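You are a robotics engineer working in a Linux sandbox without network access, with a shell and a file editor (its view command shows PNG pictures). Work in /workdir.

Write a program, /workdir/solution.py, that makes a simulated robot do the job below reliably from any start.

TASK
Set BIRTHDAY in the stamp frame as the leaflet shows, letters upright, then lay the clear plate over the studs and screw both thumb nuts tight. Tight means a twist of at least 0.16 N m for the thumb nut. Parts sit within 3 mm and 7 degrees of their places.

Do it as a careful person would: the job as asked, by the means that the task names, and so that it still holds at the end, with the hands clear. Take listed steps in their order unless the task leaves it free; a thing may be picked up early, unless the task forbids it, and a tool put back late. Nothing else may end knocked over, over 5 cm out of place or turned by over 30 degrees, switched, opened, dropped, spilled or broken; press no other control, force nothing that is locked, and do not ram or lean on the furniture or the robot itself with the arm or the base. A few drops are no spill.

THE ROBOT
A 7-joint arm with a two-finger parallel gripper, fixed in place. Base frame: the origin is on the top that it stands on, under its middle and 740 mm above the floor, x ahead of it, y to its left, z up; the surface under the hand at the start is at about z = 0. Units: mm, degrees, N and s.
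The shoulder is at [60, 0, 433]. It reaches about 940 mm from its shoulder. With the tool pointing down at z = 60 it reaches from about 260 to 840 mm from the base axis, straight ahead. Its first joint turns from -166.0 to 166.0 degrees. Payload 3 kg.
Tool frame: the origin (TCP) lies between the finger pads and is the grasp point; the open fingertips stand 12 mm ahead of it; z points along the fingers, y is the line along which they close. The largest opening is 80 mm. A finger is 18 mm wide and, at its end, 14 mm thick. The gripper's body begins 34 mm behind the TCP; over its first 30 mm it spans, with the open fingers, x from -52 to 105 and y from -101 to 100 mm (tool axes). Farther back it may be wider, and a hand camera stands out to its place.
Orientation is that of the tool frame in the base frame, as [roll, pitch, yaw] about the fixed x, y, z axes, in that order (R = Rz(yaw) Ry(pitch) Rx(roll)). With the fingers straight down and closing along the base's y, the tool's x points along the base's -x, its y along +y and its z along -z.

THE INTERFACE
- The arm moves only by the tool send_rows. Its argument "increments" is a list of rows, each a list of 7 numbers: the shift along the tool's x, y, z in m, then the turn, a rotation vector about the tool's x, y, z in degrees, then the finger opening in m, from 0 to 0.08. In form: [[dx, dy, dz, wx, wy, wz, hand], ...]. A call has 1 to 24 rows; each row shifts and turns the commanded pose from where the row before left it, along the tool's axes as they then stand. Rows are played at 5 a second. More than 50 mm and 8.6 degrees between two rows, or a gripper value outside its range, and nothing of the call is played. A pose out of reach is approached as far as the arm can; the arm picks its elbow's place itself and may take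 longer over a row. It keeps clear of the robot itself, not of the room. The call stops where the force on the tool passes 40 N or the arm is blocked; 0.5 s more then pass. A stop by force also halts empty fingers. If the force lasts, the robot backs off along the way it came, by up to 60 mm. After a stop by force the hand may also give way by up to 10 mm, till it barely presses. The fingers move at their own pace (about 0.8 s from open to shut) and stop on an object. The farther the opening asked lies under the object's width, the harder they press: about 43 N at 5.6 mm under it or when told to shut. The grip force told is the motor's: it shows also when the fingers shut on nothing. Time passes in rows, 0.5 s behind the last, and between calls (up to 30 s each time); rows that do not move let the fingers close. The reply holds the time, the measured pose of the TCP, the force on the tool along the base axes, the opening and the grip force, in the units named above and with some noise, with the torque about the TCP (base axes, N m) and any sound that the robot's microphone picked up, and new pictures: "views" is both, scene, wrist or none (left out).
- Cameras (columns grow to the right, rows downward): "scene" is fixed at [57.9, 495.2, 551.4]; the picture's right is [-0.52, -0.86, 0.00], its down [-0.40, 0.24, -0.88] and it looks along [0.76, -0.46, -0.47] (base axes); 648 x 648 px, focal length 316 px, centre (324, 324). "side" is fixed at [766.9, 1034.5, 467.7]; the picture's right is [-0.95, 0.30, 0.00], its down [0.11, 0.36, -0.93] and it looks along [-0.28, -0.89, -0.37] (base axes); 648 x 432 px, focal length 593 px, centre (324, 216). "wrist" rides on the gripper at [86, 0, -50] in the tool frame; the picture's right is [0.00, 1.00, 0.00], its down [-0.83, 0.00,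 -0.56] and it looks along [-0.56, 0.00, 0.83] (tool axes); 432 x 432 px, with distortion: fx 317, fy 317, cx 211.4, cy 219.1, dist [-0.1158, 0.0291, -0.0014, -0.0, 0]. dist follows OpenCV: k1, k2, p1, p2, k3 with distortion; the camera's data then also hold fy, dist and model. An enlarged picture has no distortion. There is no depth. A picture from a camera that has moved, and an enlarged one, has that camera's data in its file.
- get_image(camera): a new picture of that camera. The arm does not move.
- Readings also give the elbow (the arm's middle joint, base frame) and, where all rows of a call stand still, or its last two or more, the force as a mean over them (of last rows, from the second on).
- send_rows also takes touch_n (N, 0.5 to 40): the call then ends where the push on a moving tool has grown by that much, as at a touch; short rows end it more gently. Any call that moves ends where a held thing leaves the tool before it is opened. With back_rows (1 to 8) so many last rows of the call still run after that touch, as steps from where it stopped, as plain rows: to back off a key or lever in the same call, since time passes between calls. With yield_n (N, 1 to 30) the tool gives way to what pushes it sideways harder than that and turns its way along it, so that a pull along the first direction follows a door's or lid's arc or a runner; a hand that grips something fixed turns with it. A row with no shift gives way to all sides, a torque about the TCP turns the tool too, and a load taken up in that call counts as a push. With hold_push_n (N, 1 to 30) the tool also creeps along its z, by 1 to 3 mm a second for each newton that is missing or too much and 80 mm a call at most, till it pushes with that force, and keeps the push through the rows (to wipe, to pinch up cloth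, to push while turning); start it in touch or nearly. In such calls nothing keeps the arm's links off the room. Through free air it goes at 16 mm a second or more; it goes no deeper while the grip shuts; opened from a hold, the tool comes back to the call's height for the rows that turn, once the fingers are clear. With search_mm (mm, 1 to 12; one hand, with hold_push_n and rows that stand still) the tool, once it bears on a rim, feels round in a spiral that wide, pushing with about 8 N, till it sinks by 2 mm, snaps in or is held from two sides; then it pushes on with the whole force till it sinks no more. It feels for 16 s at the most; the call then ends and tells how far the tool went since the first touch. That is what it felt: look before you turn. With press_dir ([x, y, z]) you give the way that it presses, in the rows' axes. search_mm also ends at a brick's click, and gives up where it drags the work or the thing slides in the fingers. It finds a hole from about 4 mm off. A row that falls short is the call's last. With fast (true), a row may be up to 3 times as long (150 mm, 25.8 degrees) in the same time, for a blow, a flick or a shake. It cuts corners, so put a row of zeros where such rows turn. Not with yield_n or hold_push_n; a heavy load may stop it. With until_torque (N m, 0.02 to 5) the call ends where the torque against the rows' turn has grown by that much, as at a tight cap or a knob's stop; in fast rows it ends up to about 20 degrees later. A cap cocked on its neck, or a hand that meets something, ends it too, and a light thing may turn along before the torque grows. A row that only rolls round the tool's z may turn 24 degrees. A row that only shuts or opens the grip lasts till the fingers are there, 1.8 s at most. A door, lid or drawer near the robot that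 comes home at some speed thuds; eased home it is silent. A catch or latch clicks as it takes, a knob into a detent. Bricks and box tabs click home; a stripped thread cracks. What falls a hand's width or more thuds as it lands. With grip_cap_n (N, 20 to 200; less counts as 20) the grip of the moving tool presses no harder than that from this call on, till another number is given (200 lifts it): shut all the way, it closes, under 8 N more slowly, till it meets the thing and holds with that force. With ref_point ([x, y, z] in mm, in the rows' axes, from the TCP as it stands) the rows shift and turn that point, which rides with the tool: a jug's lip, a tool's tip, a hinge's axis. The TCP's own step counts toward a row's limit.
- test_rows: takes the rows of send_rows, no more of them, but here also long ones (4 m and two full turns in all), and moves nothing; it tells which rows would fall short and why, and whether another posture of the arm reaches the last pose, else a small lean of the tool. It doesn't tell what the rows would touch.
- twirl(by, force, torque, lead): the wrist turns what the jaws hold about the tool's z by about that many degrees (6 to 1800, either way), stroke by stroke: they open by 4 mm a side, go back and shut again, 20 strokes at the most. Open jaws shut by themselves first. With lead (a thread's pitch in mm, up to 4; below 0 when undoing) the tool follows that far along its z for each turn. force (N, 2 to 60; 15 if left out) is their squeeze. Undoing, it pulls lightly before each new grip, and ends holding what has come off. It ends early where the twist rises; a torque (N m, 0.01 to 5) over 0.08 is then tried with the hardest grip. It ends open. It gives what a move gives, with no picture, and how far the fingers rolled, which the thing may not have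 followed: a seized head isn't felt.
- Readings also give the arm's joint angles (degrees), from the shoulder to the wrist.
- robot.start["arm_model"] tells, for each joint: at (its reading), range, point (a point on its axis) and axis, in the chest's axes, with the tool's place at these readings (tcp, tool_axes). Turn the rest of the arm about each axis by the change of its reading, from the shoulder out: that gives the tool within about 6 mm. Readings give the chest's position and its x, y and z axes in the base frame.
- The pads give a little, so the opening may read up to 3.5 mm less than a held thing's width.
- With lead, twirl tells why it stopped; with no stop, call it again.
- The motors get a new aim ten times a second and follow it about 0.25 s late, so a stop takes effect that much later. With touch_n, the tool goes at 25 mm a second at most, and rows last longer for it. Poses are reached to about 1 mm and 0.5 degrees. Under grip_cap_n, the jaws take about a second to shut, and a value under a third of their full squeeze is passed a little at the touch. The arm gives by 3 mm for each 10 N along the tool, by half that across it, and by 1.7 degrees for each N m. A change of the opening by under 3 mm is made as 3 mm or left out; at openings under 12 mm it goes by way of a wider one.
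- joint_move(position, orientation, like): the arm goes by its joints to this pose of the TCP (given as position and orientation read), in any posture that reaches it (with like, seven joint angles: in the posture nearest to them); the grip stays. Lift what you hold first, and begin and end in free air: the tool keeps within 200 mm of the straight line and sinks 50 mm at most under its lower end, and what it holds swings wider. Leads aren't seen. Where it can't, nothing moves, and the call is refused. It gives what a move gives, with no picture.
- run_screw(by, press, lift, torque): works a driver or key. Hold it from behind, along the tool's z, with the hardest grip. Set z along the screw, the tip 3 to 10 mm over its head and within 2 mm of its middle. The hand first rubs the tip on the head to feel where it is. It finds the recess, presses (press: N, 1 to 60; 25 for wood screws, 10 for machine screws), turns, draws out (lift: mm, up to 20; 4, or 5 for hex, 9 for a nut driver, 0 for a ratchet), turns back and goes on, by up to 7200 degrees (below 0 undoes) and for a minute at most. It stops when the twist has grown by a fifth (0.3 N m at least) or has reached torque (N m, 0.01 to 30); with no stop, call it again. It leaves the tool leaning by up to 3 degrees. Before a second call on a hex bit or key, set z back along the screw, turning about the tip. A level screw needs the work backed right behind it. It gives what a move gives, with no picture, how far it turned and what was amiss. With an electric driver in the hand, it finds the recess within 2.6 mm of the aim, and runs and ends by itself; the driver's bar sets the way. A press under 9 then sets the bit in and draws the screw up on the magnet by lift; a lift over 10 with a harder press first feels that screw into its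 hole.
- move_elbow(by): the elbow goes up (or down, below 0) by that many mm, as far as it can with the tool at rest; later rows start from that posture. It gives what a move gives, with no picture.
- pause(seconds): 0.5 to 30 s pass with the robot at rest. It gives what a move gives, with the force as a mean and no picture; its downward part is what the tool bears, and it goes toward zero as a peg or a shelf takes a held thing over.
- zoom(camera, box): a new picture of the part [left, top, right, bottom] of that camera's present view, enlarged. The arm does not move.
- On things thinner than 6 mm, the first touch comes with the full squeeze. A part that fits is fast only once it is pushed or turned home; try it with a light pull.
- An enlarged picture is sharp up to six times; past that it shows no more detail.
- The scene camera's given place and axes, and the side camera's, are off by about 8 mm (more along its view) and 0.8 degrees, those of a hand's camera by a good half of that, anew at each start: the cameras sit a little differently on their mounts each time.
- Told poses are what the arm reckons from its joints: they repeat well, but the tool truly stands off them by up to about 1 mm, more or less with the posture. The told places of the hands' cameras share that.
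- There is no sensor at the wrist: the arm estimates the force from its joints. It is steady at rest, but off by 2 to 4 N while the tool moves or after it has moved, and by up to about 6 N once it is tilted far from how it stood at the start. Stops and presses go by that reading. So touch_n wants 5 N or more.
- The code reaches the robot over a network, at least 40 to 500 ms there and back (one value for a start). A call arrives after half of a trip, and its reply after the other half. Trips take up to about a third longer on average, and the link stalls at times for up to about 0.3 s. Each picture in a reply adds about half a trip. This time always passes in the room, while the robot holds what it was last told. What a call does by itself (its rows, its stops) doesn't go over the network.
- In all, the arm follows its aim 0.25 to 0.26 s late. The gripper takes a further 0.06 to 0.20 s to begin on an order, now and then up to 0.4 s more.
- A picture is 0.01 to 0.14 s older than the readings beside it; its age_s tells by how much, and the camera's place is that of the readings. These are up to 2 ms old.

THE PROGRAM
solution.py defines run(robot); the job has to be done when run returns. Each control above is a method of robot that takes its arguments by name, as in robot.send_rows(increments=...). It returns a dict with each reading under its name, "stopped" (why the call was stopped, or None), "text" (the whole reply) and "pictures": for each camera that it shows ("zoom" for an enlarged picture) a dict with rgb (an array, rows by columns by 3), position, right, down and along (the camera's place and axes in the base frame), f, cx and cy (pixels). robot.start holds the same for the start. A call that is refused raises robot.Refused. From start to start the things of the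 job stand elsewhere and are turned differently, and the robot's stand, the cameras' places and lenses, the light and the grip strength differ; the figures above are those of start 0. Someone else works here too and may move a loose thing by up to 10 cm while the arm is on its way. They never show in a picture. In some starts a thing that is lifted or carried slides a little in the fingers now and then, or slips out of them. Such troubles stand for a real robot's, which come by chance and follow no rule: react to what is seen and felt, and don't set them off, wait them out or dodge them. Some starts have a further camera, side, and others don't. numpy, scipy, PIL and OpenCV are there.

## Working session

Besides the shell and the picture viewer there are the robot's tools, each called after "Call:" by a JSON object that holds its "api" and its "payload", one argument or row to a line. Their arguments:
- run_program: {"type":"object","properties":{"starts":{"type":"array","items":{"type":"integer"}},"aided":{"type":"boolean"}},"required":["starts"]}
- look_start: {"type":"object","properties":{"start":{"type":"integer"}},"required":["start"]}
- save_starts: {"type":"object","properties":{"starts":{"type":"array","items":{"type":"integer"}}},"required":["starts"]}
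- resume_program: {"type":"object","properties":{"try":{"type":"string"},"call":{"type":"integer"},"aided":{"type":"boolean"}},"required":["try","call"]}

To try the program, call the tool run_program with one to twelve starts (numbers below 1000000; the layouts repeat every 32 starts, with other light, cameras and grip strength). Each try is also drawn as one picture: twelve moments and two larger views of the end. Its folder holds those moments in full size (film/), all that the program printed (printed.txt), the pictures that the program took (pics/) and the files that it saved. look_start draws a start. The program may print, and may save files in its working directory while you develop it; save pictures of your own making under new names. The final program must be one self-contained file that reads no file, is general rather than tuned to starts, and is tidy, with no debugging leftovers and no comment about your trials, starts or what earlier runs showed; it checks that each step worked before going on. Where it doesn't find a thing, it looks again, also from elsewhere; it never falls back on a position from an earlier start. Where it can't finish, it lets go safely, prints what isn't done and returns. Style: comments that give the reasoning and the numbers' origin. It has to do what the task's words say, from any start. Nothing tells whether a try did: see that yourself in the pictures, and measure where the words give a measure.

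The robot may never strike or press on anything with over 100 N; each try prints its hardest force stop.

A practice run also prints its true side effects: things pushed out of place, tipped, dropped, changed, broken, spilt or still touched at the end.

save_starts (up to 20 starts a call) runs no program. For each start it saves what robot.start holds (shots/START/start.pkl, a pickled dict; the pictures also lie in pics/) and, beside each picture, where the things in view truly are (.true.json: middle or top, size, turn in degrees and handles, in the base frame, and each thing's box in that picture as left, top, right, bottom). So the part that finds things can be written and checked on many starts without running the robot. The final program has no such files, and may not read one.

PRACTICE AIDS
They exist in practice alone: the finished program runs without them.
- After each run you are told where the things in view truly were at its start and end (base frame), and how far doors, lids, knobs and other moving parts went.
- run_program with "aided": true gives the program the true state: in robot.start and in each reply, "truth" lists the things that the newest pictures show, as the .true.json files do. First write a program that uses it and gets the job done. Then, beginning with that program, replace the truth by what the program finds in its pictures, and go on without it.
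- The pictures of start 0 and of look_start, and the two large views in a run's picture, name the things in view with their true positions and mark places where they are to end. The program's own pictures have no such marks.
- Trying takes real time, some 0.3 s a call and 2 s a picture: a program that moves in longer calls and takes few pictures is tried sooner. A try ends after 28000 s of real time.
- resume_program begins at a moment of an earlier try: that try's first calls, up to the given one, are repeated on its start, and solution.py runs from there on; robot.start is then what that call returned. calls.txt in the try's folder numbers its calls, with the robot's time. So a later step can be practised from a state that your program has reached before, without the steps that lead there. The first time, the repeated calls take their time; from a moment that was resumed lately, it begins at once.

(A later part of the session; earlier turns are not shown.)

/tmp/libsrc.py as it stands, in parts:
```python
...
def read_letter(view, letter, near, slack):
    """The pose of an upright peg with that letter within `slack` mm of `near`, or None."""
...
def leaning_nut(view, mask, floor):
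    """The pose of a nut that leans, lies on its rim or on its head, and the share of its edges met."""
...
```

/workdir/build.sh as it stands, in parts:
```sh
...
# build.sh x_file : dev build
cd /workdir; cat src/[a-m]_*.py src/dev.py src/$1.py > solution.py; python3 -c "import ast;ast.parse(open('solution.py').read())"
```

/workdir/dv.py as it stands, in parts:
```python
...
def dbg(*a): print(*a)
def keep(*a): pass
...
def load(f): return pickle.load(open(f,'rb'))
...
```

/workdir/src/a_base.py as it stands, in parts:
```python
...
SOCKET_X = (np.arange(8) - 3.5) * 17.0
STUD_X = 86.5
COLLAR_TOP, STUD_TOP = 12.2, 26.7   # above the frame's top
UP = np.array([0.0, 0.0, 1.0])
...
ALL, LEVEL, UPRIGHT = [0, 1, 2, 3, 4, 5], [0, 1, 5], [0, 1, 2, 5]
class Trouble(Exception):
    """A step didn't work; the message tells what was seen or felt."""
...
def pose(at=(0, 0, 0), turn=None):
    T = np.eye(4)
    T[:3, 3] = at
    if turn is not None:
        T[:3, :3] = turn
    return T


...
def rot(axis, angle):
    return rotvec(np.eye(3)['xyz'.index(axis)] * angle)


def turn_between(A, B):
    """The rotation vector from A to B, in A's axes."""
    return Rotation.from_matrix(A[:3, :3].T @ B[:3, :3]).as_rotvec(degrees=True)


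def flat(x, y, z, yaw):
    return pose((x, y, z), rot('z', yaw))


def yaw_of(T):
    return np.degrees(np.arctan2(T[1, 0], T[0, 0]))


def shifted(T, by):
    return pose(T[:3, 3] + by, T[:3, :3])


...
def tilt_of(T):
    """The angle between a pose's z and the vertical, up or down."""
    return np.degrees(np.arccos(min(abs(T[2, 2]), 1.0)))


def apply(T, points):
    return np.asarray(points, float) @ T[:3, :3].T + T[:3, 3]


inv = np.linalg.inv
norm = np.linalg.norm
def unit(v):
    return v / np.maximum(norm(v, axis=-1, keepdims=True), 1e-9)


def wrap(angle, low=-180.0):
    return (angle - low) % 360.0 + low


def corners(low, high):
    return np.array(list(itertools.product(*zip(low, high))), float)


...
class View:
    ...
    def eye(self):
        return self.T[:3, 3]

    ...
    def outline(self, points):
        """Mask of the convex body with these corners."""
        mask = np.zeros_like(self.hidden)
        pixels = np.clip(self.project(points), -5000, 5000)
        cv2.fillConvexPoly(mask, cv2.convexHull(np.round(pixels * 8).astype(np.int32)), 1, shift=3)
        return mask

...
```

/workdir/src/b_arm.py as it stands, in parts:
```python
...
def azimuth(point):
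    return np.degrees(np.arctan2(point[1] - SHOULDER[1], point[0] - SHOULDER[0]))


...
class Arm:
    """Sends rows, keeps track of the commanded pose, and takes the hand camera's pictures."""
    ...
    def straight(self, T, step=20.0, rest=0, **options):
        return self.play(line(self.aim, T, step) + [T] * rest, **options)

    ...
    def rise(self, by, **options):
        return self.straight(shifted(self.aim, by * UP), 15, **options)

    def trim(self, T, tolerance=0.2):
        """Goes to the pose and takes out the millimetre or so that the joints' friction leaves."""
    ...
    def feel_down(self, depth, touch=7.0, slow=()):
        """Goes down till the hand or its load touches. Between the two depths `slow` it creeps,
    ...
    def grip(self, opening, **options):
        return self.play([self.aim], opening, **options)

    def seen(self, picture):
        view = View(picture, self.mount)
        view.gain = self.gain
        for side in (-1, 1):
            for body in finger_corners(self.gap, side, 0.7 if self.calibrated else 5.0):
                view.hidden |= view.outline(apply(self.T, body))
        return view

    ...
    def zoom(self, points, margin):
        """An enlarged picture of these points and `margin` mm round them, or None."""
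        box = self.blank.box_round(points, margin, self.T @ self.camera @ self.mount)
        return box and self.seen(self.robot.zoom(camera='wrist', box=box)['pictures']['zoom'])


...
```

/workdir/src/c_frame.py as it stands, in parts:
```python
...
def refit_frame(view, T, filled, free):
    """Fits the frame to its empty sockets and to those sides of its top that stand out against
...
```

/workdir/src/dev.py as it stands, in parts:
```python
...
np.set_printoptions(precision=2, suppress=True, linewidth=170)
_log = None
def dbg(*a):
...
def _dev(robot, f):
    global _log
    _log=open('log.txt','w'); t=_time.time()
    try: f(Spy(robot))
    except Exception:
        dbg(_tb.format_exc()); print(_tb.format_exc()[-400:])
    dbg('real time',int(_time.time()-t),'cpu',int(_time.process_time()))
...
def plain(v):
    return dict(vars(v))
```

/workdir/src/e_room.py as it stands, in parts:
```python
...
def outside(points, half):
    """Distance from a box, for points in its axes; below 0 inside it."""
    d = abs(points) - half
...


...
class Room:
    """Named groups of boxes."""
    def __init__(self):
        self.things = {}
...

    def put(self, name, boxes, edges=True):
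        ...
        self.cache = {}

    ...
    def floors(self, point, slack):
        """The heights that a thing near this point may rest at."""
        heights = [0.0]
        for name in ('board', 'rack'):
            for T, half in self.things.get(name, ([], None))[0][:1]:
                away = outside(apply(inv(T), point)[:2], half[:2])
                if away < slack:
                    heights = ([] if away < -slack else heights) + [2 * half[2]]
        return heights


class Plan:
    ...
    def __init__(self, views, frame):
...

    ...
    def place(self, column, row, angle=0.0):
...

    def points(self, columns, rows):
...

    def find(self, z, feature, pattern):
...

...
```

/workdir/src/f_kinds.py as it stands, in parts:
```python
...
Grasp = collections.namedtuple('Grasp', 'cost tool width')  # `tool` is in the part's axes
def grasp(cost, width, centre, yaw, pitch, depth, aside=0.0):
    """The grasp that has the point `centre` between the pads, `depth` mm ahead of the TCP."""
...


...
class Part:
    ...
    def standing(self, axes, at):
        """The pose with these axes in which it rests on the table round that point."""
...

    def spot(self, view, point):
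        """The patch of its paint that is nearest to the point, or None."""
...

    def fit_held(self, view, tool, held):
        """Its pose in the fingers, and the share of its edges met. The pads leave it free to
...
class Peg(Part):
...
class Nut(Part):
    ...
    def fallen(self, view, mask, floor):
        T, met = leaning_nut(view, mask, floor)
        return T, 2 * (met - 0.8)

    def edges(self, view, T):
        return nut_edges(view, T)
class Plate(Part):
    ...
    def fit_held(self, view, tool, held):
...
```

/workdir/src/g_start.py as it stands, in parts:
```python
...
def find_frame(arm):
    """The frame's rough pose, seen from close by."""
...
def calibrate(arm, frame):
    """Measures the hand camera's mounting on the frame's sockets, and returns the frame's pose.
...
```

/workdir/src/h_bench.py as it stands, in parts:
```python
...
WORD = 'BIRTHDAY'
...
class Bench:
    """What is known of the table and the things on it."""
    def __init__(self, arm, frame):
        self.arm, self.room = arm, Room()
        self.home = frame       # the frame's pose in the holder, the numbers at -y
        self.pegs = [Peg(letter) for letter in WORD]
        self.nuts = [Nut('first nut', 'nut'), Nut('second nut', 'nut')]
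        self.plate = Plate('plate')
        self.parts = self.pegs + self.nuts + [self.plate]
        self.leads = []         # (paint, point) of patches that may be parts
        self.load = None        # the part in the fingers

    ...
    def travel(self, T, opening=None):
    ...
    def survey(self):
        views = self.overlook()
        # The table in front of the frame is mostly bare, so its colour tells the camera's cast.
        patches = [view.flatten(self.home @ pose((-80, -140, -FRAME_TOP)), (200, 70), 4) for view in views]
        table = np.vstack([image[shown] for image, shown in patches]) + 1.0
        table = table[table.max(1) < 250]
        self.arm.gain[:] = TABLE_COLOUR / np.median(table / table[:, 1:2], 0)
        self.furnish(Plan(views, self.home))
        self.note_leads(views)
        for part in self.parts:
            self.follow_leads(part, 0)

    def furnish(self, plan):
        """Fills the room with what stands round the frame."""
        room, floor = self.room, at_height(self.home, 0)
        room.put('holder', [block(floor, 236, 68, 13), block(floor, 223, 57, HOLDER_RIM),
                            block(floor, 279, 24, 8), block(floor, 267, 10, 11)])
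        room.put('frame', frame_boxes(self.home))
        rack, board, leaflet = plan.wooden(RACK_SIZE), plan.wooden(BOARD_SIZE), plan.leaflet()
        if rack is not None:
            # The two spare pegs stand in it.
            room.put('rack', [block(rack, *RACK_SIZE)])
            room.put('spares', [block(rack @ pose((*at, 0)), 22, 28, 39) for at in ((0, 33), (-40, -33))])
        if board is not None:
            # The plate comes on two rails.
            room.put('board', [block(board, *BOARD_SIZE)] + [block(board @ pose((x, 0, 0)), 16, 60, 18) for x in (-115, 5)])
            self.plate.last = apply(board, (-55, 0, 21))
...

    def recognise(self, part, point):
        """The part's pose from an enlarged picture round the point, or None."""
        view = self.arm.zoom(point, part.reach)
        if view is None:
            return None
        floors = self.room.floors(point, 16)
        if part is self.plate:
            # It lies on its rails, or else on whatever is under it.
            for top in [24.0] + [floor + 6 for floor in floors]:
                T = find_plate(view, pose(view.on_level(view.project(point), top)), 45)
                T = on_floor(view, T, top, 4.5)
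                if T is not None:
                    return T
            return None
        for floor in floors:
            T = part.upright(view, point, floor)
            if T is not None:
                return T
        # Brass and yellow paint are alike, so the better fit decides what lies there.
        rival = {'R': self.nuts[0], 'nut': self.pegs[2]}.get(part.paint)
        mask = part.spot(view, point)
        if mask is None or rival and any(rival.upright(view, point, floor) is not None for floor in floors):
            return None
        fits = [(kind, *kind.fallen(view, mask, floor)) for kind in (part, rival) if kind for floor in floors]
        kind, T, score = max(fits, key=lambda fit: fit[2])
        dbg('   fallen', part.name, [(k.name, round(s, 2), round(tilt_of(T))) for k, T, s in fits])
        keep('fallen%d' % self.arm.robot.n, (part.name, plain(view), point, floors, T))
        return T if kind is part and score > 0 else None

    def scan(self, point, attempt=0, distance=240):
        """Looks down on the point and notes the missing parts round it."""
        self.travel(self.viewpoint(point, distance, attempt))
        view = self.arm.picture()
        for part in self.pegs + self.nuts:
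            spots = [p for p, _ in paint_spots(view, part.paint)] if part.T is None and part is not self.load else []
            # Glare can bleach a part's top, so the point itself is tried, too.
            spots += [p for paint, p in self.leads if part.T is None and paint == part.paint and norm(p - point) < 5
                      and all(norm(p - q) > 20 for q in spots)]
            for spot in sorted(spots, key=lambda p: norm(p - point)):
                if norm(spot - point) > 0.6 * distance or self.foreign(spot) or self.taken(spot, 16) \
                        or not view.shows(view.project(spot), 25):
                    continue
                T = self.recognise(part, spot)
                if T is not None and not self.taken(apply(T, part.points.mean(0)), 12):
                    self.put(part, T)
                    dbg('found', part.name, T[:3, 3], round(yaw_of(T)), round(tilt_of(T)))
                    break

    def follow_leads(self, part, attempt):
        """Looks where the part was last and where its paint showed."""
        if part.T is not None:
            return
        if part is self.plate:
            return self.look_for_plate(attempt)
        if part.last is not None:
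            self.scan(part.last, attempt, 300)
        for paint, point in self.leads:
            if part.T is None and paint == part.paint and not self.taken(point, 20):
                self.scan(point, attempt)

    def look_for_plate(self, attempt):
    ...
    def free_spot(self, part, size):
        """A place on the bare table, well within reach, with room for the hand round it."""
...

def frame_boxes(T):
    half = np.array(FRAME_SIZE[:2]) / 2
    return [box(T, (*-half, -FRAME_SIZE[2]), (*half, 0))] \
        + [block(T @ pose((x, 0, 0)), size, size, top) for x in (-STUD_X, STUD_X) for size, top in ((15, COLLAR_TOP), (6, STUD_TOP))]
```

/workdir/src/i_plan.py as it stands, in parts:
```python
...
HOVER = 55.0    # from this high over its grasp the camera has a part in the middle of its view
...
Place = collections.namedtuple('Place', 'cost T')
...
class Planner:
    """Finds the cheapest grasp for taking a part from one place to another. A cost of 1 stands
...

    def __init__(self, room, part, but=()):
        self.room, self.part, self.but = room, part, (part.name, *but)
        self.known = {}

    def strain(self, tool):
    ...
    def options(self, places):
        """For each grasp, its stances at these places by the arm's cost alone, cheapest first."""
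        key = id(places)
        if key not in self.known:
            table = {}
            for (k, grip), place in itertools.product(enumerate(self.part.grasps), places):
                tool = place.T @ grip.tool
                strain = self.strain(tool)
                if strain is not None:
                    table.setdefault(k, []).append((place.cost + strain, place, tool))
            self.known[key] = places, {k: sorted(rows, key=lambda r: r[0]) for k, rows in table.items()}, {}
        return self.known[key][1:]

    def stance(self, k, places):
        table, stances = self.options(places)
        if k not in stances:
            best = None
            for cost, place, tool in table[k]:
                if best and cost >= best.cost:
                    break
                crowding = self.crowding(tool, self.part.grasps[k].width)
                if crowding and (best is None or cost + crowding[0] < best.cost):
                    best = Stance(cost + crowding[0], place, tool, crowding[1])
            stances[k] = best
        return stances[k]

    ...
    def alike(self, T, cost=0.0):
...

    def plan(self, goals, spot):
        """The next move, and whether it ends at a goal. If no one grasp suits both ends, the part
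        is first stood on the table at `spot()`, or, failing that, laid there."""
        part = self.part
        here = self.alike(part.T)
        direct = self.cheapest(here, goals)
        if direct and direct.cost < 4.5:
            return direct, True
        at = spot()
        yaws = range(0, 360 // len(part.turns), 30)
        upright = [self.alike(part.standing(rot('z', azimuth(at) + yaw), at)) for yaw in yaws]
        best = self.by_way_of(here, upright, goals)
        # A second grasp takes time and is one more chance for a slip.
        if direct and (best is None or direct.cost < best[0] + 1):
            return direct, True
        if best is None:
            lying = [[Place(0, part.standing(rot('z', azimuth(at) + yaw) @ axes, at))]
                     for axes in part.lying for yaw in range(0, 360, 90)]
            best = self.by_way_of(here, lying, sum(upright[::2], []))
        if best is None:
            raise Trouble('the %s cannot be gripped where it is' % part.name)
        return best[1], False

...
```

```bash
cd /workdir && python3 - <<'E'
p='src/h_bench.py'; s=open(p).read()
s=s.replace('''        for part in self.parts:
            self.follow_leads(part, 0)
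''','''        # Parts that stand upright are known by their marks, so these are settled first.
        for fallen, part in itertools.product((False, True), self.parts):
            self.follow_leads(part, 0, fallen)
''')
s=s.replace("def recognise(self, part, point):","def recognise(self, part, point, fallen=True):")
s=s.replace('''        mask = part.spot(view, point)
        if mask is None or rival and any(rival.upright(view, point, floor) is not None for floor in floors):
            return None
        fits = [(kind, *kind.fallen(view, mask, floor)) for kind in (part, rival) if kind for floor in floors]
''','''        if not fallen or part.spot(view, point) is None \\
                or rival and any(rival.upright(view, point, floor) is not None for floor in floors):
            return None
        fits = [(kind, *kind.fallen(view, mask, floor)) for kind in (part, rival) if kind
                for mask in [kind.spot(view, point)] if mask is not None for floor in floors]
''')
s=s.replace("def scan(self, point, attempt=0, distance=240):","def scan(self, point, attempt, fallen, distance=240):")
s=s.replace("T = self.recognise(part, spot)\n","T = self.recognise(part, spot, fallen)\n")
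s=s.replace("def follow_leads(self, part, attempt):","def follow_leads(self, part, attempt, fallen=True):")
s=s.replace("self.scan(part.last, attempt, 300)","self.scan(part.last, attempt, fallen, 300)").replace("self.scan(point, attempt)\n","self.scan(point, attempt, fallen)\n")
s=s.replace("        self.home = frame       # the frame's pose in the holder, the numbers at -y\n","        self.home = frame       # the frame's pose at the start, the numbers at -y\n        self.frame = Frame('frame')\n        self.filled = set()     # the sockets that hold their pegs\n")
s=s.replace("        room.put('frame', frame_boxes(self.home))\n","        self.put(self.frame, self.home)\n")
s=s[:s.index("\n\ndef frame_boxes")]
s=s.replace("[(k.name, round(s, 2), round(tilt_of(T))) for","[(k.name, float(round(s, 2)), round(tilt_of(T))) for")
open(p,'w').write(s)

p='src/f_kinds.py'; s=open(p).read()
s=s.replace('''        T, met = leaning_nut(view, mask, floor)
        return T, 2 * (met - 0.8)
''','''        T, met = leaning_nut(view, mask, floor)
        # Its x is turned to point up the slope, so that one of its grasps closes level.
        return T @ flat(0, 0, 0, np.degrees(np.arctan2(T[2, 1], T[2, 0]))), 2 * (met - 0.8)
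''')
s+='''

class Frame(Part):
    bodies = (corners((-105, -22, -16.5), (105, 22, 0)),
              *(corners((x - r, -r, 0), (x + r, r, top)) for x in (-STUD_X, STUD_X)
                for r, top in ((7.5, COLLAR_TOP), (3, STUD_TOP))))
'''
open(p,'w').write(s)

p='src/e_room.py'; s=open(p).read()
s=s.replace('''        for name in ('board', 'rack'):
            for T, half in self.things.get(name, ([], None))[0][:1]:
                away = outside(apply(inv(T), point)[:2], half[:2])
                if away < slack:
                    heights = ([] if away < -slack else heights) + [2 * half[2]]
''','''        for name in ('board', 'rack', 'frame'):
            for T, half in self.things.get(name, ([], None))[0][:1]:
                away = outside(apply(inv(T), point)[:2], half[:2])
                if away < slack:
                    heights = ([] if away < -slack else heights) + [T[2, 3] + half[2]]
''')
open(p,'w').write(s)

p='src/i_plan.py'; s=open(p).read()
s=s.replace('''    def __init__(self, room, part, but=()):
        self.room, self.part, self.but = room, part, (part.name, *but)
        self.known = {}
''','''    def __init__(self, room, part, grasps=None):
        self.room, self.part, self.but = room, part, (part.name,)
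        self.grasps = grasps or part.grasps
        self.known = {}
''').replace("self.part.grasps","self.grasps").replace("        grasps = self.grasps\n        best = None\n","        grasps, best = self.grasps, None\n")
s=s.replace("for cost, place, tool in table[k]:","for cost, place, tool in table.get(k, ()):")
s=s.replace('''        at = spot()
        yaws = range(0, 360 // len(part.turns), 30)
        upright = [self.alike(part.standing(rot('z', azimuth(at) + yaw), at)) for yaw in yaws]
        best''','''        upright, lying = self.stages(spot())
        best''')
s=s.replace('''            lying = [[Place(0, part.standing(rot('z', azimuth(at) + yaw) @ axes, at))]
                     for axes in part.lying for yaw in range(0, 360, 90)]
''','')
s=s.replace('''    def plan(self, goals, spot):''','''    def stages(self, at):
        """The ways to stand the part at that point of the table, and the ways to lay it there."""
        part, outward = self.part, azimuth(at)
        return ([self.alike(part.standing(rot('z', outward + yaw), at)) for yaw in range(0, 360 // len(part.turns), 30)],
                [self.alike(part.standing(rot('z', outward + yaw) @ axes, at)) for axes in part.lying for yaw in range(0, 360, 90)])

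    def plan(self, goals, spot):''')
open(p,'w').write(s)
E
cat > src/j_handle.py <<'E'


# ---------------------------------------------------------------- picking up and putting down
def pick(bench, part, move):
    """Grips the part and lifts it a little."""
    arm, start, width = bench.arm, move.start, move.grasp.width
    bench.travel(shifted(start.tool, HOVER * UP), start.opening)
    # Someone may have moved it while the arm was on its way.
    bench.put(part, bench.recognise(part, part.last))
    if part.T is None:
        raise Trouble('the %s is not where it was' % part.name)
    T = min((part.T @ flat(0, 0, 0, turn) for turn in part.turns), key=lambda T: norm(turn_between(T, start.place.T)))
    dbg('   seen off', T[:3, 3] - start.place.T[:3, 3], turn_between(start.place.T, T))
    if norm(T[:3, 3] - start.place.T[:3, 3]) > 5 or norm(turn_between(T, start.place.T)) > 8:
        raise Trouble('the %s has moved' % part.name)
    tool = T @ move.grasp.tool
    # From 22 mm up the fingertips still clear the part.
    if not arm.trim(shifted(tool, 22 * UP), 0.4):
        raise Trouble('the hand met something over the ' + part.name)
    depth = arm.T[2, 3] - tool[2, 3]
    short = depth - arm.feel_down(depth, 8, (depth - 2, depth))
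    if short > 3:
        bench.put(part, None)
        raise Trouble('the fingers met something %.0f mm short of the %s' % (short, part.name))
    arm.grip(0, grip_cap_n=part.squeeze)
    bench.put(part, None)
    # The pads give, so that the opening reads up to 3.5 mm less than the width.
    if not width - 3.6 < arm.gap < width + 2:
        arm.grip(start.opening)
        raise Trouble('the fingers closed to %.1f mm on the %s' % (arm.gap, part.name))
    # Closing, the pads centre the part and square it; the rest stays as it was seen.
    nominal = inv(move.grasp.tool)
    off = inv(arm.T) @ T @ move.grasp.tool
    part.held = pose(off[:3, 3] * (1, 0, 1), rot('y', turn_between(np.eye(4), off)[1])) @ nominal
    part.width, bench.load = width, part
    dbg('   gripped', part.name, 'off', off[:3, 3], turn_between(np.eye(4), off), 'gap', arm.gap)
    if not arm.rise(15):
        raise Trouble('the %s did not come up: %s' % (part.name, arm.stop))


def check_held(bench):
    """Looks how the part sits in the fingers now; it may have slid."""
    arm, part = bench.arm, bench.load
    if arm.gap < part.width - 4.5:
        raise Trouble('the %s has left the fingers' % part.name)
    view = arm.zoom(apply(arm.T @ part.held, part.points), 9)
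    held, met = part.fit_held(view, arm.T, part.held)
    dbg('   held', part.name, 'off', held[:3, 3] - part.held[:3, 3], turn_between(np.eye(4), held @ inv(part.held)), 'met %.2f' % met)
    keep('held%d' % arm.robot.n, (part.name, plain(view), arm.T, part.held, held, arm.gap))


def let_go(bench, opening):
    arm, part = bench.arm, bench.load
    part.last = apply(arm.T @ part.held, part.points.mean(0))
    arm.grip(opening)
    bench.load = None


def put_down(bench, end):
    """Stands the held part on the table."""
    arm, part = bench.arm, bench.load
    bench.travel(shifted(end.place.T @ inv(part.held), 45 * UP))
    check_held(bench)
    tool = end.place.T @ inv(part.held)
    if not arm.straight(shifted(tool, 8 * UP), 12, 1):
        raise Trouble('the %s met something on its way down' % part.name)
    arm.feel_down(arm.T[2, 3] - tool[2, 3] + 0.7, 6, (0, 10))
    let_go(bench, end.opening)
    bench.put(part, end.place.T)
    arm.rise(30)


def fetch(bench, part, goals, grasps=None):
    """Gets the part into the fingers with a grasp that suits one of the goals. Returns the stance there."""
    for _ in range(4):
        bench.find(part)
        move, final = Planner(bench.room, part, grasps).plan(goals, lambda: bench.free_spot(part, part.reach))
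        dbg('MOVE', part.name, 'final' if final else 'stage', 'cost %.1f' % move.cost, 'width', move.grasp.width,
            'tool in part', move.grasp.tool[:3, 3], 'lean %d %d' % (tilt_of(move.start.tool), tilt_of(move.end.tool)),
            'start %.1f end %.1f place %.1f' % (move.start.cost, move.end.cost, move.end.place.cost), 'cpu %d' % _time.process_time())
        pick(bench, part, move)
        if final:
            return move.end
        put_down(bench, move.end)
    raise Trouble('the %s did not stay as it was put down' % part.name)


def recover(bench):
    """Frees the hand after a mishap: what it still holds goes to a free place on the table."""
    arm, part = bench.arm, bench.load
    if part and arm.gap < part.width - 4.5:
        part.last = np.array([*arm.T[:2, 3], 15.0])
        bench.load = part = None
    arm.rise(max(100 - arm.T[2, 3], 10))
    if part:
        planner = Planner(bench.room, part, [Grasp(0, inv(part.held), part.width)])
        upright, lying = planner.stages(bench.free_spot(part, part.reach))
        end = planner.stance(0, sum(upright, [])) or planner.stance(0, sum(lying, []))
        if end is None:
            raise Trouble('the %s cannot be put down as it is held' % part.name)
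        put_down(bench, end)


def insist(bench, step, *arguments):
    """Tries a step again after a mishap, from what is then seen."""
    for attempt in range(8):
        try:
            if attempt:
                recover(bench)
            return step(bench, *arguments)
        except Trouble as trouble:
            dbg('TROUBLE', trouble)
            last = trouble
    raise last
E
cat > src/k_steps.py <<'E'


# ---------------------------------------------------------------- the pegs
SEATED = 12.5   # a seated peg's top over the frame's
# Places to try round the aim, nearest first, along and across the camera's way. The camera judges
# across it better.
FEELS = ((0, 0), (0.8, 0), (-0.8, 0), (0, 0.7), (0, -0.7), (1.5, 0), (-1.5, 0), (0.9, 0.8), (-0.9, -0.8),
         (0.9, -0.8), (-0.9, 0.8))


def socket(frame, k, lift=0.0):
    return frame @ pose((SOCKET_X[k], 0, SEATED + lift))


def measure_frame(bench, x):
    """The frame's pose as seen from here, round the point x along it. It has 0.5 mm of play in
    its holder, and the arm's own error changes with its posture."""
    arm, T = bench.arm, bench.frame.T
    view = arm.zoom(apply(T, [(x - 35, 0, 0), (x + 35, 0, 0)]), 26)
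    if bench.load:
        view.hidden |= view.outline(apply(arm.T @ bench.load.held, bench.load.points * 1.08))
    keep('frame%d' % arm.robot.n, (plain(view), T, set(bench.filled)))
    level, met2 = refit_frame(view, T, bench.filled, LEVEL)
    fitted, met = refit_frame(view, T, bench.filled, UPRIGHT)
    dbg('   frame at', x, apply(inv(T) @ fitted, (x, 0, 0)) - (x, 0, 0), '%.2f met %.2f' % (yaw_of(inv(T) @ fitted), met),
        'level', apply(inv(T) @ level, (x, 0, 0)) - (x, 0, 0), '%.2f' % met2)
    return level if met2 > 0.4 else T


def feel_in(bench, tool, above, enough, deep, scale=1.0):
    """Lowers the held part into a hole. `tool` is the hand's pose at the first possible touch; the
    part is in once it is `enough` mm lower, and may go `deep` mm lower. Returns how far it went."""
    arm = bench.arm
    along = unit(tool[:3, 0] * (1, 1, 0))
    for a, b in FEELS:
        aim = shifted(tool, above * UP + scale * (a * along + b * np.cross(UP, along)))
        if not arm.trim(aim):
            raise Trouble('the %s met something on its way: %s' % (bench.load.name, arm.stop))
        before = arm.T[:3, 3] - aim[:3, 3]
        arm.feel_down(arm.T[2, 3] - tool[2, 3] + deep, 7, (0, above + 3))
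        depth = tool[2, 3] - arm.T[2, 3]
        dbg('   feel', (a, b), 'before', before, 'after', (arm.T[:3, 3] - aim[:3, 3])[:2], 'depth %.1f' % depth, arm.reply['wrist_force'])
        if arm.gap < bench.load.width - 4.5:
            raise Trouble('the %s has left the fingers' % bench.load.name)
        if depth > enough:
            return depth
        arm.rise(above + depth)
    raise Trouble('the %s does not go in' % bench.load.name)


def peg_height(bench, k):
    """How far the peg stands above its seat, seen from here; None if it isn't upright in its socket."""
    seat = socket(bench.frame.T, k)
    view = bench.arm.zoom(seat[:3, 3] + 4 * UP, 24)
    T = view and read_letter(view, WORD[k], seat[:3, 3], 14)
    if T is None or abs(wrap(yaw_of(T) - yaw_of(seat))) > 12:
        return None
    # Where the ray to its letter passes the socket's axis.
    ray = T[:3, 3] - view.eye
    nearest = view.eye + ray * ((seat[:3, 3] - view.eye)[:2] @ ray[:2]) / (ray[:2] @ ray[:2])
    dbg('   peg', WORD[k], 'in socket', apply(inv(seat), nearest), 'free', apply(inv(seat), T[:3, 3]), 'yaw %.1f' % wrap(yaw_of(T) - yaw_of(seat)))
    return nearest[2] - seat[2, 3] if norm((nearest - seat[:3, 3])[:2]) < 3 else None


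def set_peg(bench, k):
    arm, peg = bench.arm, bench.pegs[k]
    # Where the fingers would meet a neighbour, the peg is let go higher and drops the last bit.
    end = fetch(bench, peg, [Place(lift / 8, socket(bench.frame.T, k, lift)) for lift in (0, 5, 11)])
    bench.travel(shifted(socket(bench.frame.T, k, 45) @ inv(peg.held), 0))
    check_held(bench)
    frame = measure_frame(bench, SOCKET_X[k])
    # The tip is 33 mm under the top; the stem's shoulder comes 1.5 mm after it.
    entry = 33 - SEATED
    lift = apply(inv(socket(bench.frame.T, k)), end.place.T[:3, 3])[2]
    feel_in(bench, socket(frame, k, entry) @ inv(peg.held), 2.5, 6, entry - lift)
    let_go(bench, end.opening)
    arm.rise(50)
    height = peg_height(bench, k)
    if height is None or height > 2.5:
        raise Trouble('the %s is not seated' % peg.name)
    bench.put(peg, socket(bench.frame.T, k))
    bench.filled.add(k)
E
cat > src/x_p1.py <<'E'

def job(robot):
    arm=Arm(robot)
    b=Bench(arm,calibrate(arm,find_frame(arm)))
    b.survey()
    keep('bench',(b.home,{p.name:p.T for p in b.parts},b.room.things,b.bare,arm.mount,arm.gain))
    for k in range(8): insist(b,set_peg,k)
    print('done',robot.n,arm.reply['clock'])
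def run(robot): _dev(robot,job)
E
./build.sh x_p1 && cat > /tmp/t2.py <<'E'
from dv import *
import time,sys
exec(open('src/dev.py').read().split('_log = None')[0])
for s in (5,20,21,19,11):
    home,Ts,things,bare,mount,gain=load(f'runs/014_start{s}/bench.pkl')
    b=Bench.__new__(Bench); b.room=Room(); b.room.things=things; b.room.cache={}; b.bare=bare; b.home=home
    b.pegs=[Peg(l) for l in WORD]
    for p in b.pegs: b.put(p,Ts[p.name])
    print('==',s,len(bare),[ (n,len(t[0])) for n,t in things.items() if not n.startswith('peg')])
    for k,p in enumerate(b.pegs):
        t=time.time()
        try:
          move,final=Planner(b.room,p).plan([Place(l/8,socket(home,k,l)) for l in (0,5,11)],lambda:b.free_spot(p,p.reach))
          print(p.name,final,'cost %.1f'%move.cost,'w',move.grasp.width,move.grasp.tool[:3,3],'lean %d %d'%(tilt_of(move.start.tool),tilt_of(move.end.tool)),'start %.1f end %.1f place %.1f'%(move.start.cost,move.end.cost,move.end.place.cost),'t %.1f'%(time.time()-t))
        except Trouble as e: print(e, time.time()-t)
        b.put(p,socket(home,k))
E
python3 /tmp/t2.py
```

```text
== 5 1405 [('table', 1), ('stand', 3), ('holder', 4), ('frame', 5), ('rack', 1), ('spares', 2), ('board', 3), ('leaflets', 2), ('wall', 1), ('other kit', 1), ('first nut', 4), ('second nut', 4), ('plate', 1)]
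peg B True cost 0.0 w 22 [0. 0. 2.] lean 0 0 start 0.0 end 0.0 place 0.0 t 0.2
peg I True cost 0.1 w 22 [ 2.5 -0.   2. ] lean 0 0 start 0.0 end 0.0 place 0.0 t 0.3
peg R True cost 0.1 w 22 [ 2.5 -0.   2. ] lean 0 0 start 0.0 end 0.0 place 0.0 t 0.3
peg T True cost 0.1 w 22 [ 2.5 -0.   2. ] lean 0 0 start 0.0 end 0.0 place 0.0 t 0.4
peg H True cost 0.1 w 22 [ 2.5 -0.   2. ] lean 0 0 start 0.0 end 0.0 place 0.0 t 0.3
peg D True cost 3.5 w 16 [0.   1.91 4.83] lean 10 10 start 0.9 end 1.6 place 1.4 t 0.6
peg A True cost 0.6 w 22 [ 2.5 -0.   2. ] lean 0 0 start 0.0 end 0.5 place 0.0 t 0.4
peg Y True cost 1.7 w 22 [ 1.07 -0.    2.31] lean 10 10 start 0.9 end 0.7 place 0.0 t 0.5
== 20 1302 [('table', 1), ('stand', 3), ('holder', 4), ('frame', 5), ('rack', 1), ('spares', 2), ('board', 3), ('leaflets', 2), ('wall', 1), ('other kit', 1), ('first nut', 4), ('second nut', 4), ('plate', 1)]
peg B True cost 0.0 w 22 [0. 0. 2.] lean 0 0 start 0.0 end 0.0 place 0.0 t 0.2
peg I True cost 2.2 w 16 [0. 0. 2.] lean 0 0 start 0.0 end 1.9 place 1.4 t 1.4
peg R True cost 2.9 w 16 [0.   1.91 4.83] lean 10 10 start 0.3 end 1.6 place 1.4 t 1.2
peg T True cost 0.1 w 22 [ 2.5 -0.   2. ] lean 0 0 start 0.0 end 0.0 place 0.0 t 0.3
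peg H True cost 0.1 w 22 [ 2.5 -0.   2. ] lean 0 0 start 0.0 end 0.0 place 0.0 t 0.3
peg D True cost 1.9 w 22 [-0.39  0.    2.37] lean 19 19 start 0.7 end 1.1 place 0.6 t 0.7
peg A True cost 0.9 w 22 [ 2.5 -0.   2. ] lean 0 0 start 0.8 end 0.0 place 0.0 t 1.1
peg Y True cost 0.1 w 22 [ 2.5 -0.   2. ] lean 0 0 start 0.0 end 0.0 place 0.0 t 0.3
== 21 1380 [('table', 1), ('stand', 3), ('holder', 4), ('frame', 5), ('rack', 1), ('spares', 2), ('board', 3), ('leaflets', 2), ('wall', 1), ('other kit', 1), ('first nut', 4), ('second nut', 4), ('plate', 1)]
the peg B cannot be gripped where it is 1.267937421798706
peg I True cost 0.1 w 22 [ 2.5 -0.   2. ] lean 0 0 start 0.0 end 0.0 place 0.0 t 0.3
peg R True cost 4.1 w 16 [-0.   -0.94  5.36] lean 19 19 start 1.1 end 1.9 place 1.4 t 1.0
peg T True cost 0.1 w 22 [ 2.5 -0.   2. ] lean 0 0 start 0.0 end 0.0 place 0.0 t 0.3
peg H True cost 0.1 w 22 [ 2.5 -0.   2. ] lean 0 0 start 0.0 end 0.0 place 0.0 t 0.3
peg D True cost 0.1 w 22 [ 2.5 -0.   2. ] lean 0 0 start 0.0 end 0.0 place 0.0 t 0.3
peg A True cost 2.2 w 16 [0. 0. 2.] lean 0 0 start 0.0 end 1.9 place 1.4 t 1.5
peg Y True cost 0.8 w 22 [ 2.5 -0.   2. ] lean 0 0 start 0.7 end 0.0 place 0.0 t 0.3
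== 19 1545 [('table', 1), ('stand', 3), ('holder', 4), ('frame', 5), ('rack', 1), ('spares', 2), ('board', 3), ('leaflets', 2), ('wall', 1), ('other kit', 1), ('first nut', 4), ('second nut', 4), ('plate', 1)]
peg B True cost 0.0 w 22 [0. 0. 2.] lean 0 0 start 0.0 end 0.0 place 0.0 t 0.1
peg I True cost 0.1 w 22 [ 2.5 -0.   2. ] lean 0 0 start 0.0 end 0.0 place 0.0 t 0.2
peg R True cost 0.1 w 22 [2.5 0.  2. ] lean 0 0 start 0.0 end 0.0 place 0.0 t 0.1
peg T True cost 0.4 w 22 [2.5 0.  2. ] lean 0 0 start 0.3 end 0.0 place 0.0 t 0.3
peg H True cost 0.1 w 22 [2.5 0.  2. ] lean 0 0 start 0.0 end 0.0 place 0.0 t 0.2
peg D True cost 0.1 w 22 [2.5 0.  2. ] lean 0 0 start 0.0 end 0.0 place 0.0 t 0.2
peg A False cost 1.2 w 16 [ -7.88   0.   -22.61] lean 4 4 start 0.1 end 0.1 place 0.0 t 1.5
peg Y True cost 0.9 w 22 [1.07 0.   2.31] lean 10 10 start 0.3 end 0.5 place 0.0 t 0.3
== 11 1707 [('table', 1), ('stand', 3), ('holder', 4), ('frame', 5), ('rack', 1), ('spares', 2), ('board', 3), ('leaflets', 2), ('wall', 1), ('other kit', 1), ('first nut', 4), ('second nut', 4), ('plate', 1)]
the peg B cannot be gripped where it is 1.3567531108856201
peg I True cost 0.4 w 22 [2.5 0.  2. ] lean 0 0 start 0.3 end 0.0 place 0.0 t 0.2
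peg R True cost 0.1 w 22 [2.5 0.  2. ] lean 0 0 start 0.0 end 0.0 place 0.0 t 0.2
peg T True cost 0.1 w 22 [ 2.5 -0.   2. ] lean 0 0 start 0.0 end 0.0 place 0.0 t 0.2
the peg H cannot be gripped where it is 1.3418958187103271
peg D True cost 0.1 w 22 [2.5 0.  2. ] lean 0 0 start 0.0 end 0.0 place 0.0 t 0.2
peg A True cost 0.3 w 22 [2.5 0.  2. ] lean 0 0 start 0.2 end 0.0 place 0.0 t 0.2
peg Y True cost 0.1 w 22 [2.5 0.  2. ] lean 0 0 start 0.0 end 0.0 place 0.0 t 0.3
```

Call:
{"api": "run_program", "payload": {
  "starts": [0,5,20,19,3,22]
}}

```text
start 0: the program ran to its end; ended at 339 s after 234 calls; force stops 0; side effects: none; picture: runs/015_start0/film.png
truly, at the start (base frame, mm): teal letter peg middle [847.0, 283.0, 17.0], turned 136.0 degrees; red letter peg middle [853.0, 228.0, 17.0], turned -176.0 degrees; pink letter peg middle [674.0, 459.0, 17.0], turned 179.0 degrees; green letter peg middle [790.0, 189.0, 17.0], turned -31.0 degrees; purple letter peg middle [727.0, 193.0, 17.0], turned 21.0 degrees; yellow letter peg middle [475.0, 306.0, 17.0], turned -20.0 degrees; orange letter peg middle [495.0, 351.0, 17.0], turned -50.0 degrees; blue letter peg middle [530.0, 421.0, 17.0], turned -137.0 degrees; clear clamp plate middle [606.0, 88.0, 21.0], turned -133.0 degrees; thumb nut middle [488.0, -91.0, 16.0], turned -128.0 degrees; thumb nut middle [657.0, 27.0, 7.0], turned 111.0 degrees; birthday stamp leaflet middle [772.0, -41.0, 133.0], turned -135.0 degrees; green brush head middle [320.0, -225.0, 34.0], turned 45.0 degrees; clamp board middle [568.0, 48.0, 9.0], turned -133.0 degrees; stamp frame middle [444.0, 83.0, 34.0], turned -135.0 degrees; red brush head middle [286.0, -258.0, 34.0], turned 45.0 degrees
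truly, at the end (base frame, mm): teal letter peg middle [437.0, 77.0, 25.0], turned -135.0 degrees; red letter peg middle [485.0, 125.0, 25.0], turned -135.0 degrees; pink letter peg middle [401.0, 40.0, 25.0], turned -135.0 degrees; green letter peg middle [449.0, 89.0, 25.0], turned -135.0 degrees; purple letter peg middle [414.0, 53.0, 25.0], turned -135.0 degrees; yellow letter peg middle [461.0, 101.0, 25.0], turned -135.0 degrees; orange letter peg middle [474.0, 113.0, 25.0], turned -135.0 degrees; blue letter peg middle [425.0, 65.0, 25.0], turned -135.0 degrees; clear clamp plate middle [606.0, 88.0, 21.0], turned -133.0 degrees; thumb nut middle [488.0, -91.0, 16.0], turned -128.0 degrees; thumb nut middle [657.0, 27.0, 7.0], turned 111.0 degrees; stamp frame middle [443.0, 83.0, 34.0], turned -135.0 degrees; clamp board middle [568.0, 48.0, 9.0], turned -133.0 degrees; green brush head middle [320.0, -225.0, 34.0], turned 45.0 degrees; brush stand middle [203.0, -157.0, 20.0], turned -135.0 degrees; red brush head middle [286.0, -258.0, 34.0], turned 45.0 degrees
done 234 339.0

start 5: the program ran to its end; ended at 347 s after 237 calls; force stops 0; side effects: none; picture: runs/015_start5/film.png
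truly, at the start (base frame, mm): teal letter peg middle [454.0, 376.0, 17.0], turned 161.0 degrees; red letter peg middle [711.0, 326.0, 17.0], turned -43.0 degrees; pink letter peg middle [516.0, 363.0, 17.0], turned -105.0 degrees; green letter peg middle [397.0, 244.0, 17.0], turned 163.0 degrees; purple letter peg middle [449.0, 509.0, 17.0], turned -7.0 degrees; yellow letter peg middle [539.0, 419.0, 17.0], turned 160.0 degrees; orange letter peg middle [435.0, 216.0, 17.0], turned -9.0 degrees; blue letter peg middle [284.0, 146.0, 17.0], turned 13.0 degrees; clear clamp plate middle [632.0, 149.0, 21.0], turned -133.0 degrees; thumb nut middle [377.0, -78.0, 7.0], turned -26.0 degrees; thumb nut middle [398.0, -10.0, 7.0], turned -33.0 degrees
truly, at the end (base frame, mm): teal letter peg middle [366.0, 77.0, 25.0], turned -135.0 degrees; red letter peg middle [414.0, 125.0, 25.0], turned -135.0 degrees; pink letter peg middle [330.0, 41.0, 25.0], turned -135.0 degrees; green letter peg middle [378.0, 89.0, 25.0], turned -135.0 degrees; purple letter peg middle [342.0, 53.0, 25.0], turned -135.0 degrees; yellow letter peg middle [390.0, 101.0, 25.0], turned -135.0 degrees; orange letter peg middle [402.0, 113.0, 25.0], turned -135.0 degrees; blue letter peg middle [354.0, 65.0, 25.0], turned -136.0 degrees; clear clamp plate middle [632.0, 149.0, 21.0], turned -133.0 degrees; thumb nut middle [377.0, -78.0, 7.0], turned -26.0 degrees; thumb nut middle [398.0, -10.0, 7.0], turned -33.0 degrees; stamp frame middle [372.0, 83.0, 34.0], turned -135.0 degrees; green brush head middle [249.0, -225.0, 34.0], turned 45.0 degrees; clamp board middle [594.0, 109.0, 9.0], turned -133.0 degrees; brush stand middle [133.0, -157.0, 20.0], turned -135.0 degrees; red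 brush head middle [216.0, -258.0, 34.0], turned 45.0 degrees
done 237 347.0

start 20: the program ran to its end; ended at 337 s after 230 calls; force stops 0; side effects: none; picture: runs/015_start20/film.png
truly, at the start (base frame, mm): teal letter peg middle [239.0, 738.0, 17.0], turned -55.0 degrees; red letter peg middle [303.0, 450.0, 17.0], turned -117.0 degrees; pink letter peg middle [135.0, 698.0, 17.0], turned -83.0 degrees; green letter peg middle [68.0, 565.0, 17.0], turned -25.0 degrees; purple letter peg middle [150.0, 657.0, 17.0], turned 175.0 degrees; yellow letter peg middle [325.0, 728.0, 17.0], turned 130.0 degrees; orange letter peg middle [34.0, 460.0, 17.0], turned 129.0 degrees; blue letter peg middle [106.0, 306.0, 17.0], turned -100.0 degrees; clear clamp plate middle [380.0, 508.0, 21.0], turned -90.0 degrees; thumb nut middle [191.0, 352.0, 7.0], turned -119.0 degrees; thumb nut middle [442.0, 533.0, 7.0], turned 175.0 degrees
truly, at the end (base frame, mm): teal letter peg middle [254.0, 313.0, 25.0], turned -90.0 degrees; red letter peg middle [254.0, 382.0, 25.0], turned -90.0 degrees; pink letter peg middle [254.0, 262.0, 25.0], turned -90.0 degrees; green letter peg middle [254.0, 330.0, 25.0], turned -90.0 degrees; purple letter peg middle [254.0, 279.0, 25.0], turned -89.0 degrees; yellow letter peg middle [254.0, 347.0, 25.0], turned -90.0 degrees; orange letter peg middle [254.0, 364.0, 25.0], turned -90.0 degrees; blue letter peg middle [254.0, 297.0, 25.0], turned -90.0 degrees; clear clamp plate middle [380.0, 508.0, 21.0], turned -90.0 degrees; thumb nut middle [191.0, 352.0, 7.0], turned -119.0 degrees; thumb nut middle [442.0, 533.0, 7.0], turned 175.0 degrees; stamp frame middle [254.0, 322.0, 34.0], turned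 -90.0 degrees; clamp board middle [380.0, 453.0, 9.0], turned -90.0 degrees; green brush head middle [385.0, 17.0, 34.0], turned 90.0 degrees; brush stand middle [255.0, -17.0, 20.0], turned -90.0 degrees; red brush head middle [385.0, -30.0, 34.0], turned 90.0 degrees
done 230 337.0

start 19: the program ran to its end; ended at 348 s after 188 calls; force stops 0; side effects: none; picture: runs/015_start19/film.png
truly, at the start (base frame, mm): teal letter peg middle [454.0, -83.0, 17.0], turned 56.0 degrees; red letter peg middle [442.0, -10.0, 17.0], turned -121.0 degrees; pink letter peg middle [415.0, 226.0, 17.0], turned -33.0 degrees; green letter peg middle [458.0, -128.0, 17.0], turned 33.0 degrees; purple letter peg middle [625.0, 80.0, 8.0], turned -2.0 degrees; yellow letter peg middle [643.0, 25.0, 17.0], turned 50.0 degrees; orange letter peg middle [367.0, 209.0, 17.0], turned -103.0 degrees; blue letter peg middle [500.0, -73.0, 17.0], turned 49.0 degrees; clear clamp plate middle [580.0, 242.0, 21.0], turned -2.0 degrees; thumb nut middle [567.0, -87.0, 7.0], turned -173.0 degrees; thumb nut middle [722.0, 175.0, 7.0], turned -31.0 degrees; brown letter peg middle [457.0, 57.0, 23.0], turned 0.0 degrees; letter rack middle [497.0, 90.0, 9.0], turned 0.0 degrees; grey letter peg middle [497.0, 123.0, 23.0], turned 0.0 degrees
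truly, at the end (base frame, mm): teal letter peg middle [785.0, 106.0, 25.0], turned 0.0 degrees; red letter peg middle [718.0, 106.0, 25.0], turned 0.0 degrees; pink letter peg middle [415.0, 226.0, 17.0], turned -33.0 degrees; green letter peg middle [768.0, 106.0, 25.0], turned 0.0 degrees; purple letter peg middle [625.0, 80.0, 8.0], turned -2.0 degrees; yellow letter peg middle [752.0, 106.0, 25.0], turned 0.0 degrees; orange letter peg middle [734.0, 106.0, 25.0], turned 0.0 degrees; blue letter peg middle [802.0, 106.0, 25.0], turned 0.0 degrees; clear clamp plate middle [580.0, 242.0, 21.0], turned -2.0 degrees; thumb nut middle [567.0, -87.0, 7.0], turned -173.0 degrees; thumb nut middle [722.0, 175.0, 7.0], turned -31.0 degrees; grey letter peg middle [497.0, 123.0, 23.0], turned 0.0 degrees; letter rack middle [497.0, 90.0, 9.0], turned 0.0 degrees; stamp frame middle [777.0, 106.0, 34.0], turned 0.0 degrees; clamp board middle [635.0, 240.0, 9.0], turned -2.0 degrees; brown letter peg middle [457.0, 57.0, 23.0], turned 0.0 degrees
1758, in fetch
    move, final = Planner(bench.room, part, grasps).plan(goals, lambda: bench.free_spot(part, part.reach))
                  ~~~~~~~~~~~~~~~~~~~~~~~~~~~~~~~~~~~~~~^^^^^^^^^^^^^^^^^^^^^^^^^^^^^^^^^^^^^^^^^^^^^^^^^^
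  File "solution.py", line 1671, in plan
    raise Trouble('the %s cannot be gripped where it is' % part.name)
<run_path>.Trouble: the peg A cannot be gripped where it is

start 3: the program ran to its end; ended at 186 s after 98 calls; force stops 0; side effects: none; picture: runs/015_start3/film.png
truly, at the start (base frame, mm): teal letter peg middle [412.0, 191.0, 17.0], turned -145.0 degrees; red letter peg middle [159.0, 307.0, 17.0], turned 47.0 degrees; pink letter peg middle [193.0, 260.0, 17.0], turned -58.0 degrees; green letter peg middle [475.0, 349.0, 17.0], turned 72.0 degrees; purple letter peg middle [506.0, 176.0, 17.0], turned -107.0 degrees; yellow letter peg middle [226.0, 188.0, 17.0], turned 159.0 degrees; orange letter peg middle [530.0, 292.0, 17.0], turned 137.0 degrees; blue letter peg middle [631.0, 281.0, 17.0], turned 94.0 degrees; clear clamp plate middle [305.0, 423.0, 21.0], turned 45.0 degrees; thumb nut middle [523.0, 366.0, 7.0], turned 25.0 degrees; thumb nut middle [542.0, 639.0, 7.0], turned -67.0 degrees; birthday stamp leaflet middle [250.0, 587.0, 133.0], turned 45.0 degrees; clamp board middle [344.0, 462.0, 9.0], turned 45.0 degrees; grey letter peg middle [335.0, 297.0, 23.0], turned 45.0 degrees; letter rack middle [359.0, 274.0, 9.0], turned 45.0 degrees; brown letter peg middle [354.0, 222.0, 23.0], turned 45.0 degrees
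truly, at the end (base frame, mm): teal letter peg middle [412.0, 191.0, 17.0], turned -145.0 degrees; red letter peg middle [504.0, 442.0, 25.0], turned 45.0 degrees; pink letter peg middle [193.0, 260.0, 17.0], turned -58.0 degrees; green letter peg middle [475.0, 349.0, 17.0], turned 72.0 degrees; purple letter peg middle [506.0, 176.0, 17.0], turned -107.0 degrees; yellow letter peg middle [226.0, 188.0, 17.0], turned 159.0 degrees; orange letter peg middle [516.0, 454.0, 25.0], turned 46.0 degrees; blue letter peg middle [631.0, 281.0, 17.0], turned 94.0 degrees; clear clamp plate middle [305.0, 423.0, 21.0], turned 45.0 degrees; thumb nut middle [523.0, 366.0, 7.0], turned 25.0 degrees; thumb nut middle [542.0, 639.0, 7.0], turned -67.0 degrees; stamp frame middle [546.0, 483.0, 34.0], turned 45.0 degrees; clamp board middle [344.0, 462.0, 9.0], turned 45.0 degrees; grey letter peg middle [335.0, 297.0, 23.0], turned 45.0 degrees; letter rack middle [359.0, 274.0, 9.0], turned 45.0 degrees; birthday stamp leaflet middle [250.0, 587.0, 133.0], turned 45.0 degrees
1758, in fetch
    move, final = Planner(bench.room, part, grasps).plan(goals, lambda: bench.free_spot(part, part.reach))
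                  ~~~~~~~~~~~~~~~~~~~~~~~~~~~~~~~~~~~~~~^^^^^^^^^^^^^^^^^^^^^^^^^^^^^^^^^^^^^^^^^^^^^^^^^^
  File "solution.py", line 1671, in plan
    raise Trouble('the %s cannot be gripped where it is' % part.name)
<run_path>.Trouble: the peg R cannot be gripped where it is

start 22: the program ran to its end; ended at 362 s after 239 calls; force stops 0; side effects: none; picture: runs/015_start22/film.png
truly, at the start (base frame, mm): teal letter peg middle [334.0, 652.0, 17.0], turned 109.0 degrees; red letter peg middle [389.0, 676.0, 17.0], turned -119.0 degrees; pink letter peg middle [80.0, 422.0, 17.0], turned 129.0 degrees; green letter peg middle [132.0, 606.0, 17.0], turned -21.0 degrees; purple letter peg middle [317.0, 434.0, 17.0], turned 105.0 degrees; yellow letter peg middle [376.0, 590.0, 17.0], turned -108.0 degrees; orange letter peg middle [315.0, 556.0, 17.0], turned -117.0 degrees; blue letter peg middle [151.0, 373.0, 17.0], turned 99.0 degrees; clear clamp plate middle [390.0, 430.0, 21.0], turned -92.0 degrees; thumb nut middle [94.0, 369.0, 7.0], turned -58.0 degrees; thumb nut middle [380.0, 132.0, 7.0], turned 146.0 degrees; green brush head middle [385.0, -33.0, 34.0], turned 90.0 degrees; red brush head middle [385.0, -80.0, 34.0], turned 90.0 degrees; stamp frame middle [255.0, 273.0, 34.0], turned -90.0 degrees; birthday stamp leaflet middle [562.0, 426.0, 133.0], turned -89.0 degrees; clamp board middle [389.0, 375.0, 9.0], turned -92.0 degrees
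truly, at the end (base frame, mm): teal letter peg middle [256.0, 263.0, 25.0], turned -90.0 degrees; red letter peg middle [256.0, 331.0, 25.0], turned -90.0 degrees; pink letter peg middle [256.0, 212.0, 25.0], turned -90.0 degrees; green letter peg middle [255.0, 280.0, 25.0], turned -90.0 degrees; purple letter peg middle [256.0, 230.0, 25.0], turned -91.0 degrees; yellow letter peg middle [256.0, 297.0, 25.0], turned -90.0 degrees; orange letter peg middle [256.0, 314.0, 25.0], turned -90.0 degrees; blue letter peg middle [255.0, 246.0, 25.0], turned -89.0 degrees; clear clamp plate middle [390.0, 430.0, 21.0], turned -92.0 degrees; thumb nut middle [94.0, 369.0, 7.0], turned -58.0 degrees; thumb nut middle [380.0, 132.0, 7.0], turned 146.0 degrees; stamp frame middle [256.0, 272.0, 34.0], turned -90.0 degrees; clamp board middle [389.0, 375.0, 9.0], turned -92.0 degrees; green brush head middle [385.0, -33.0, 34.0], turned 90.0 degrees; brush stand middle [255.0, -67.0, 20.0], turned -90.0 degrees; red brush head middle [385.0, -80.0, 34.0], turned 90.0 degrees
done 239 361.6
```

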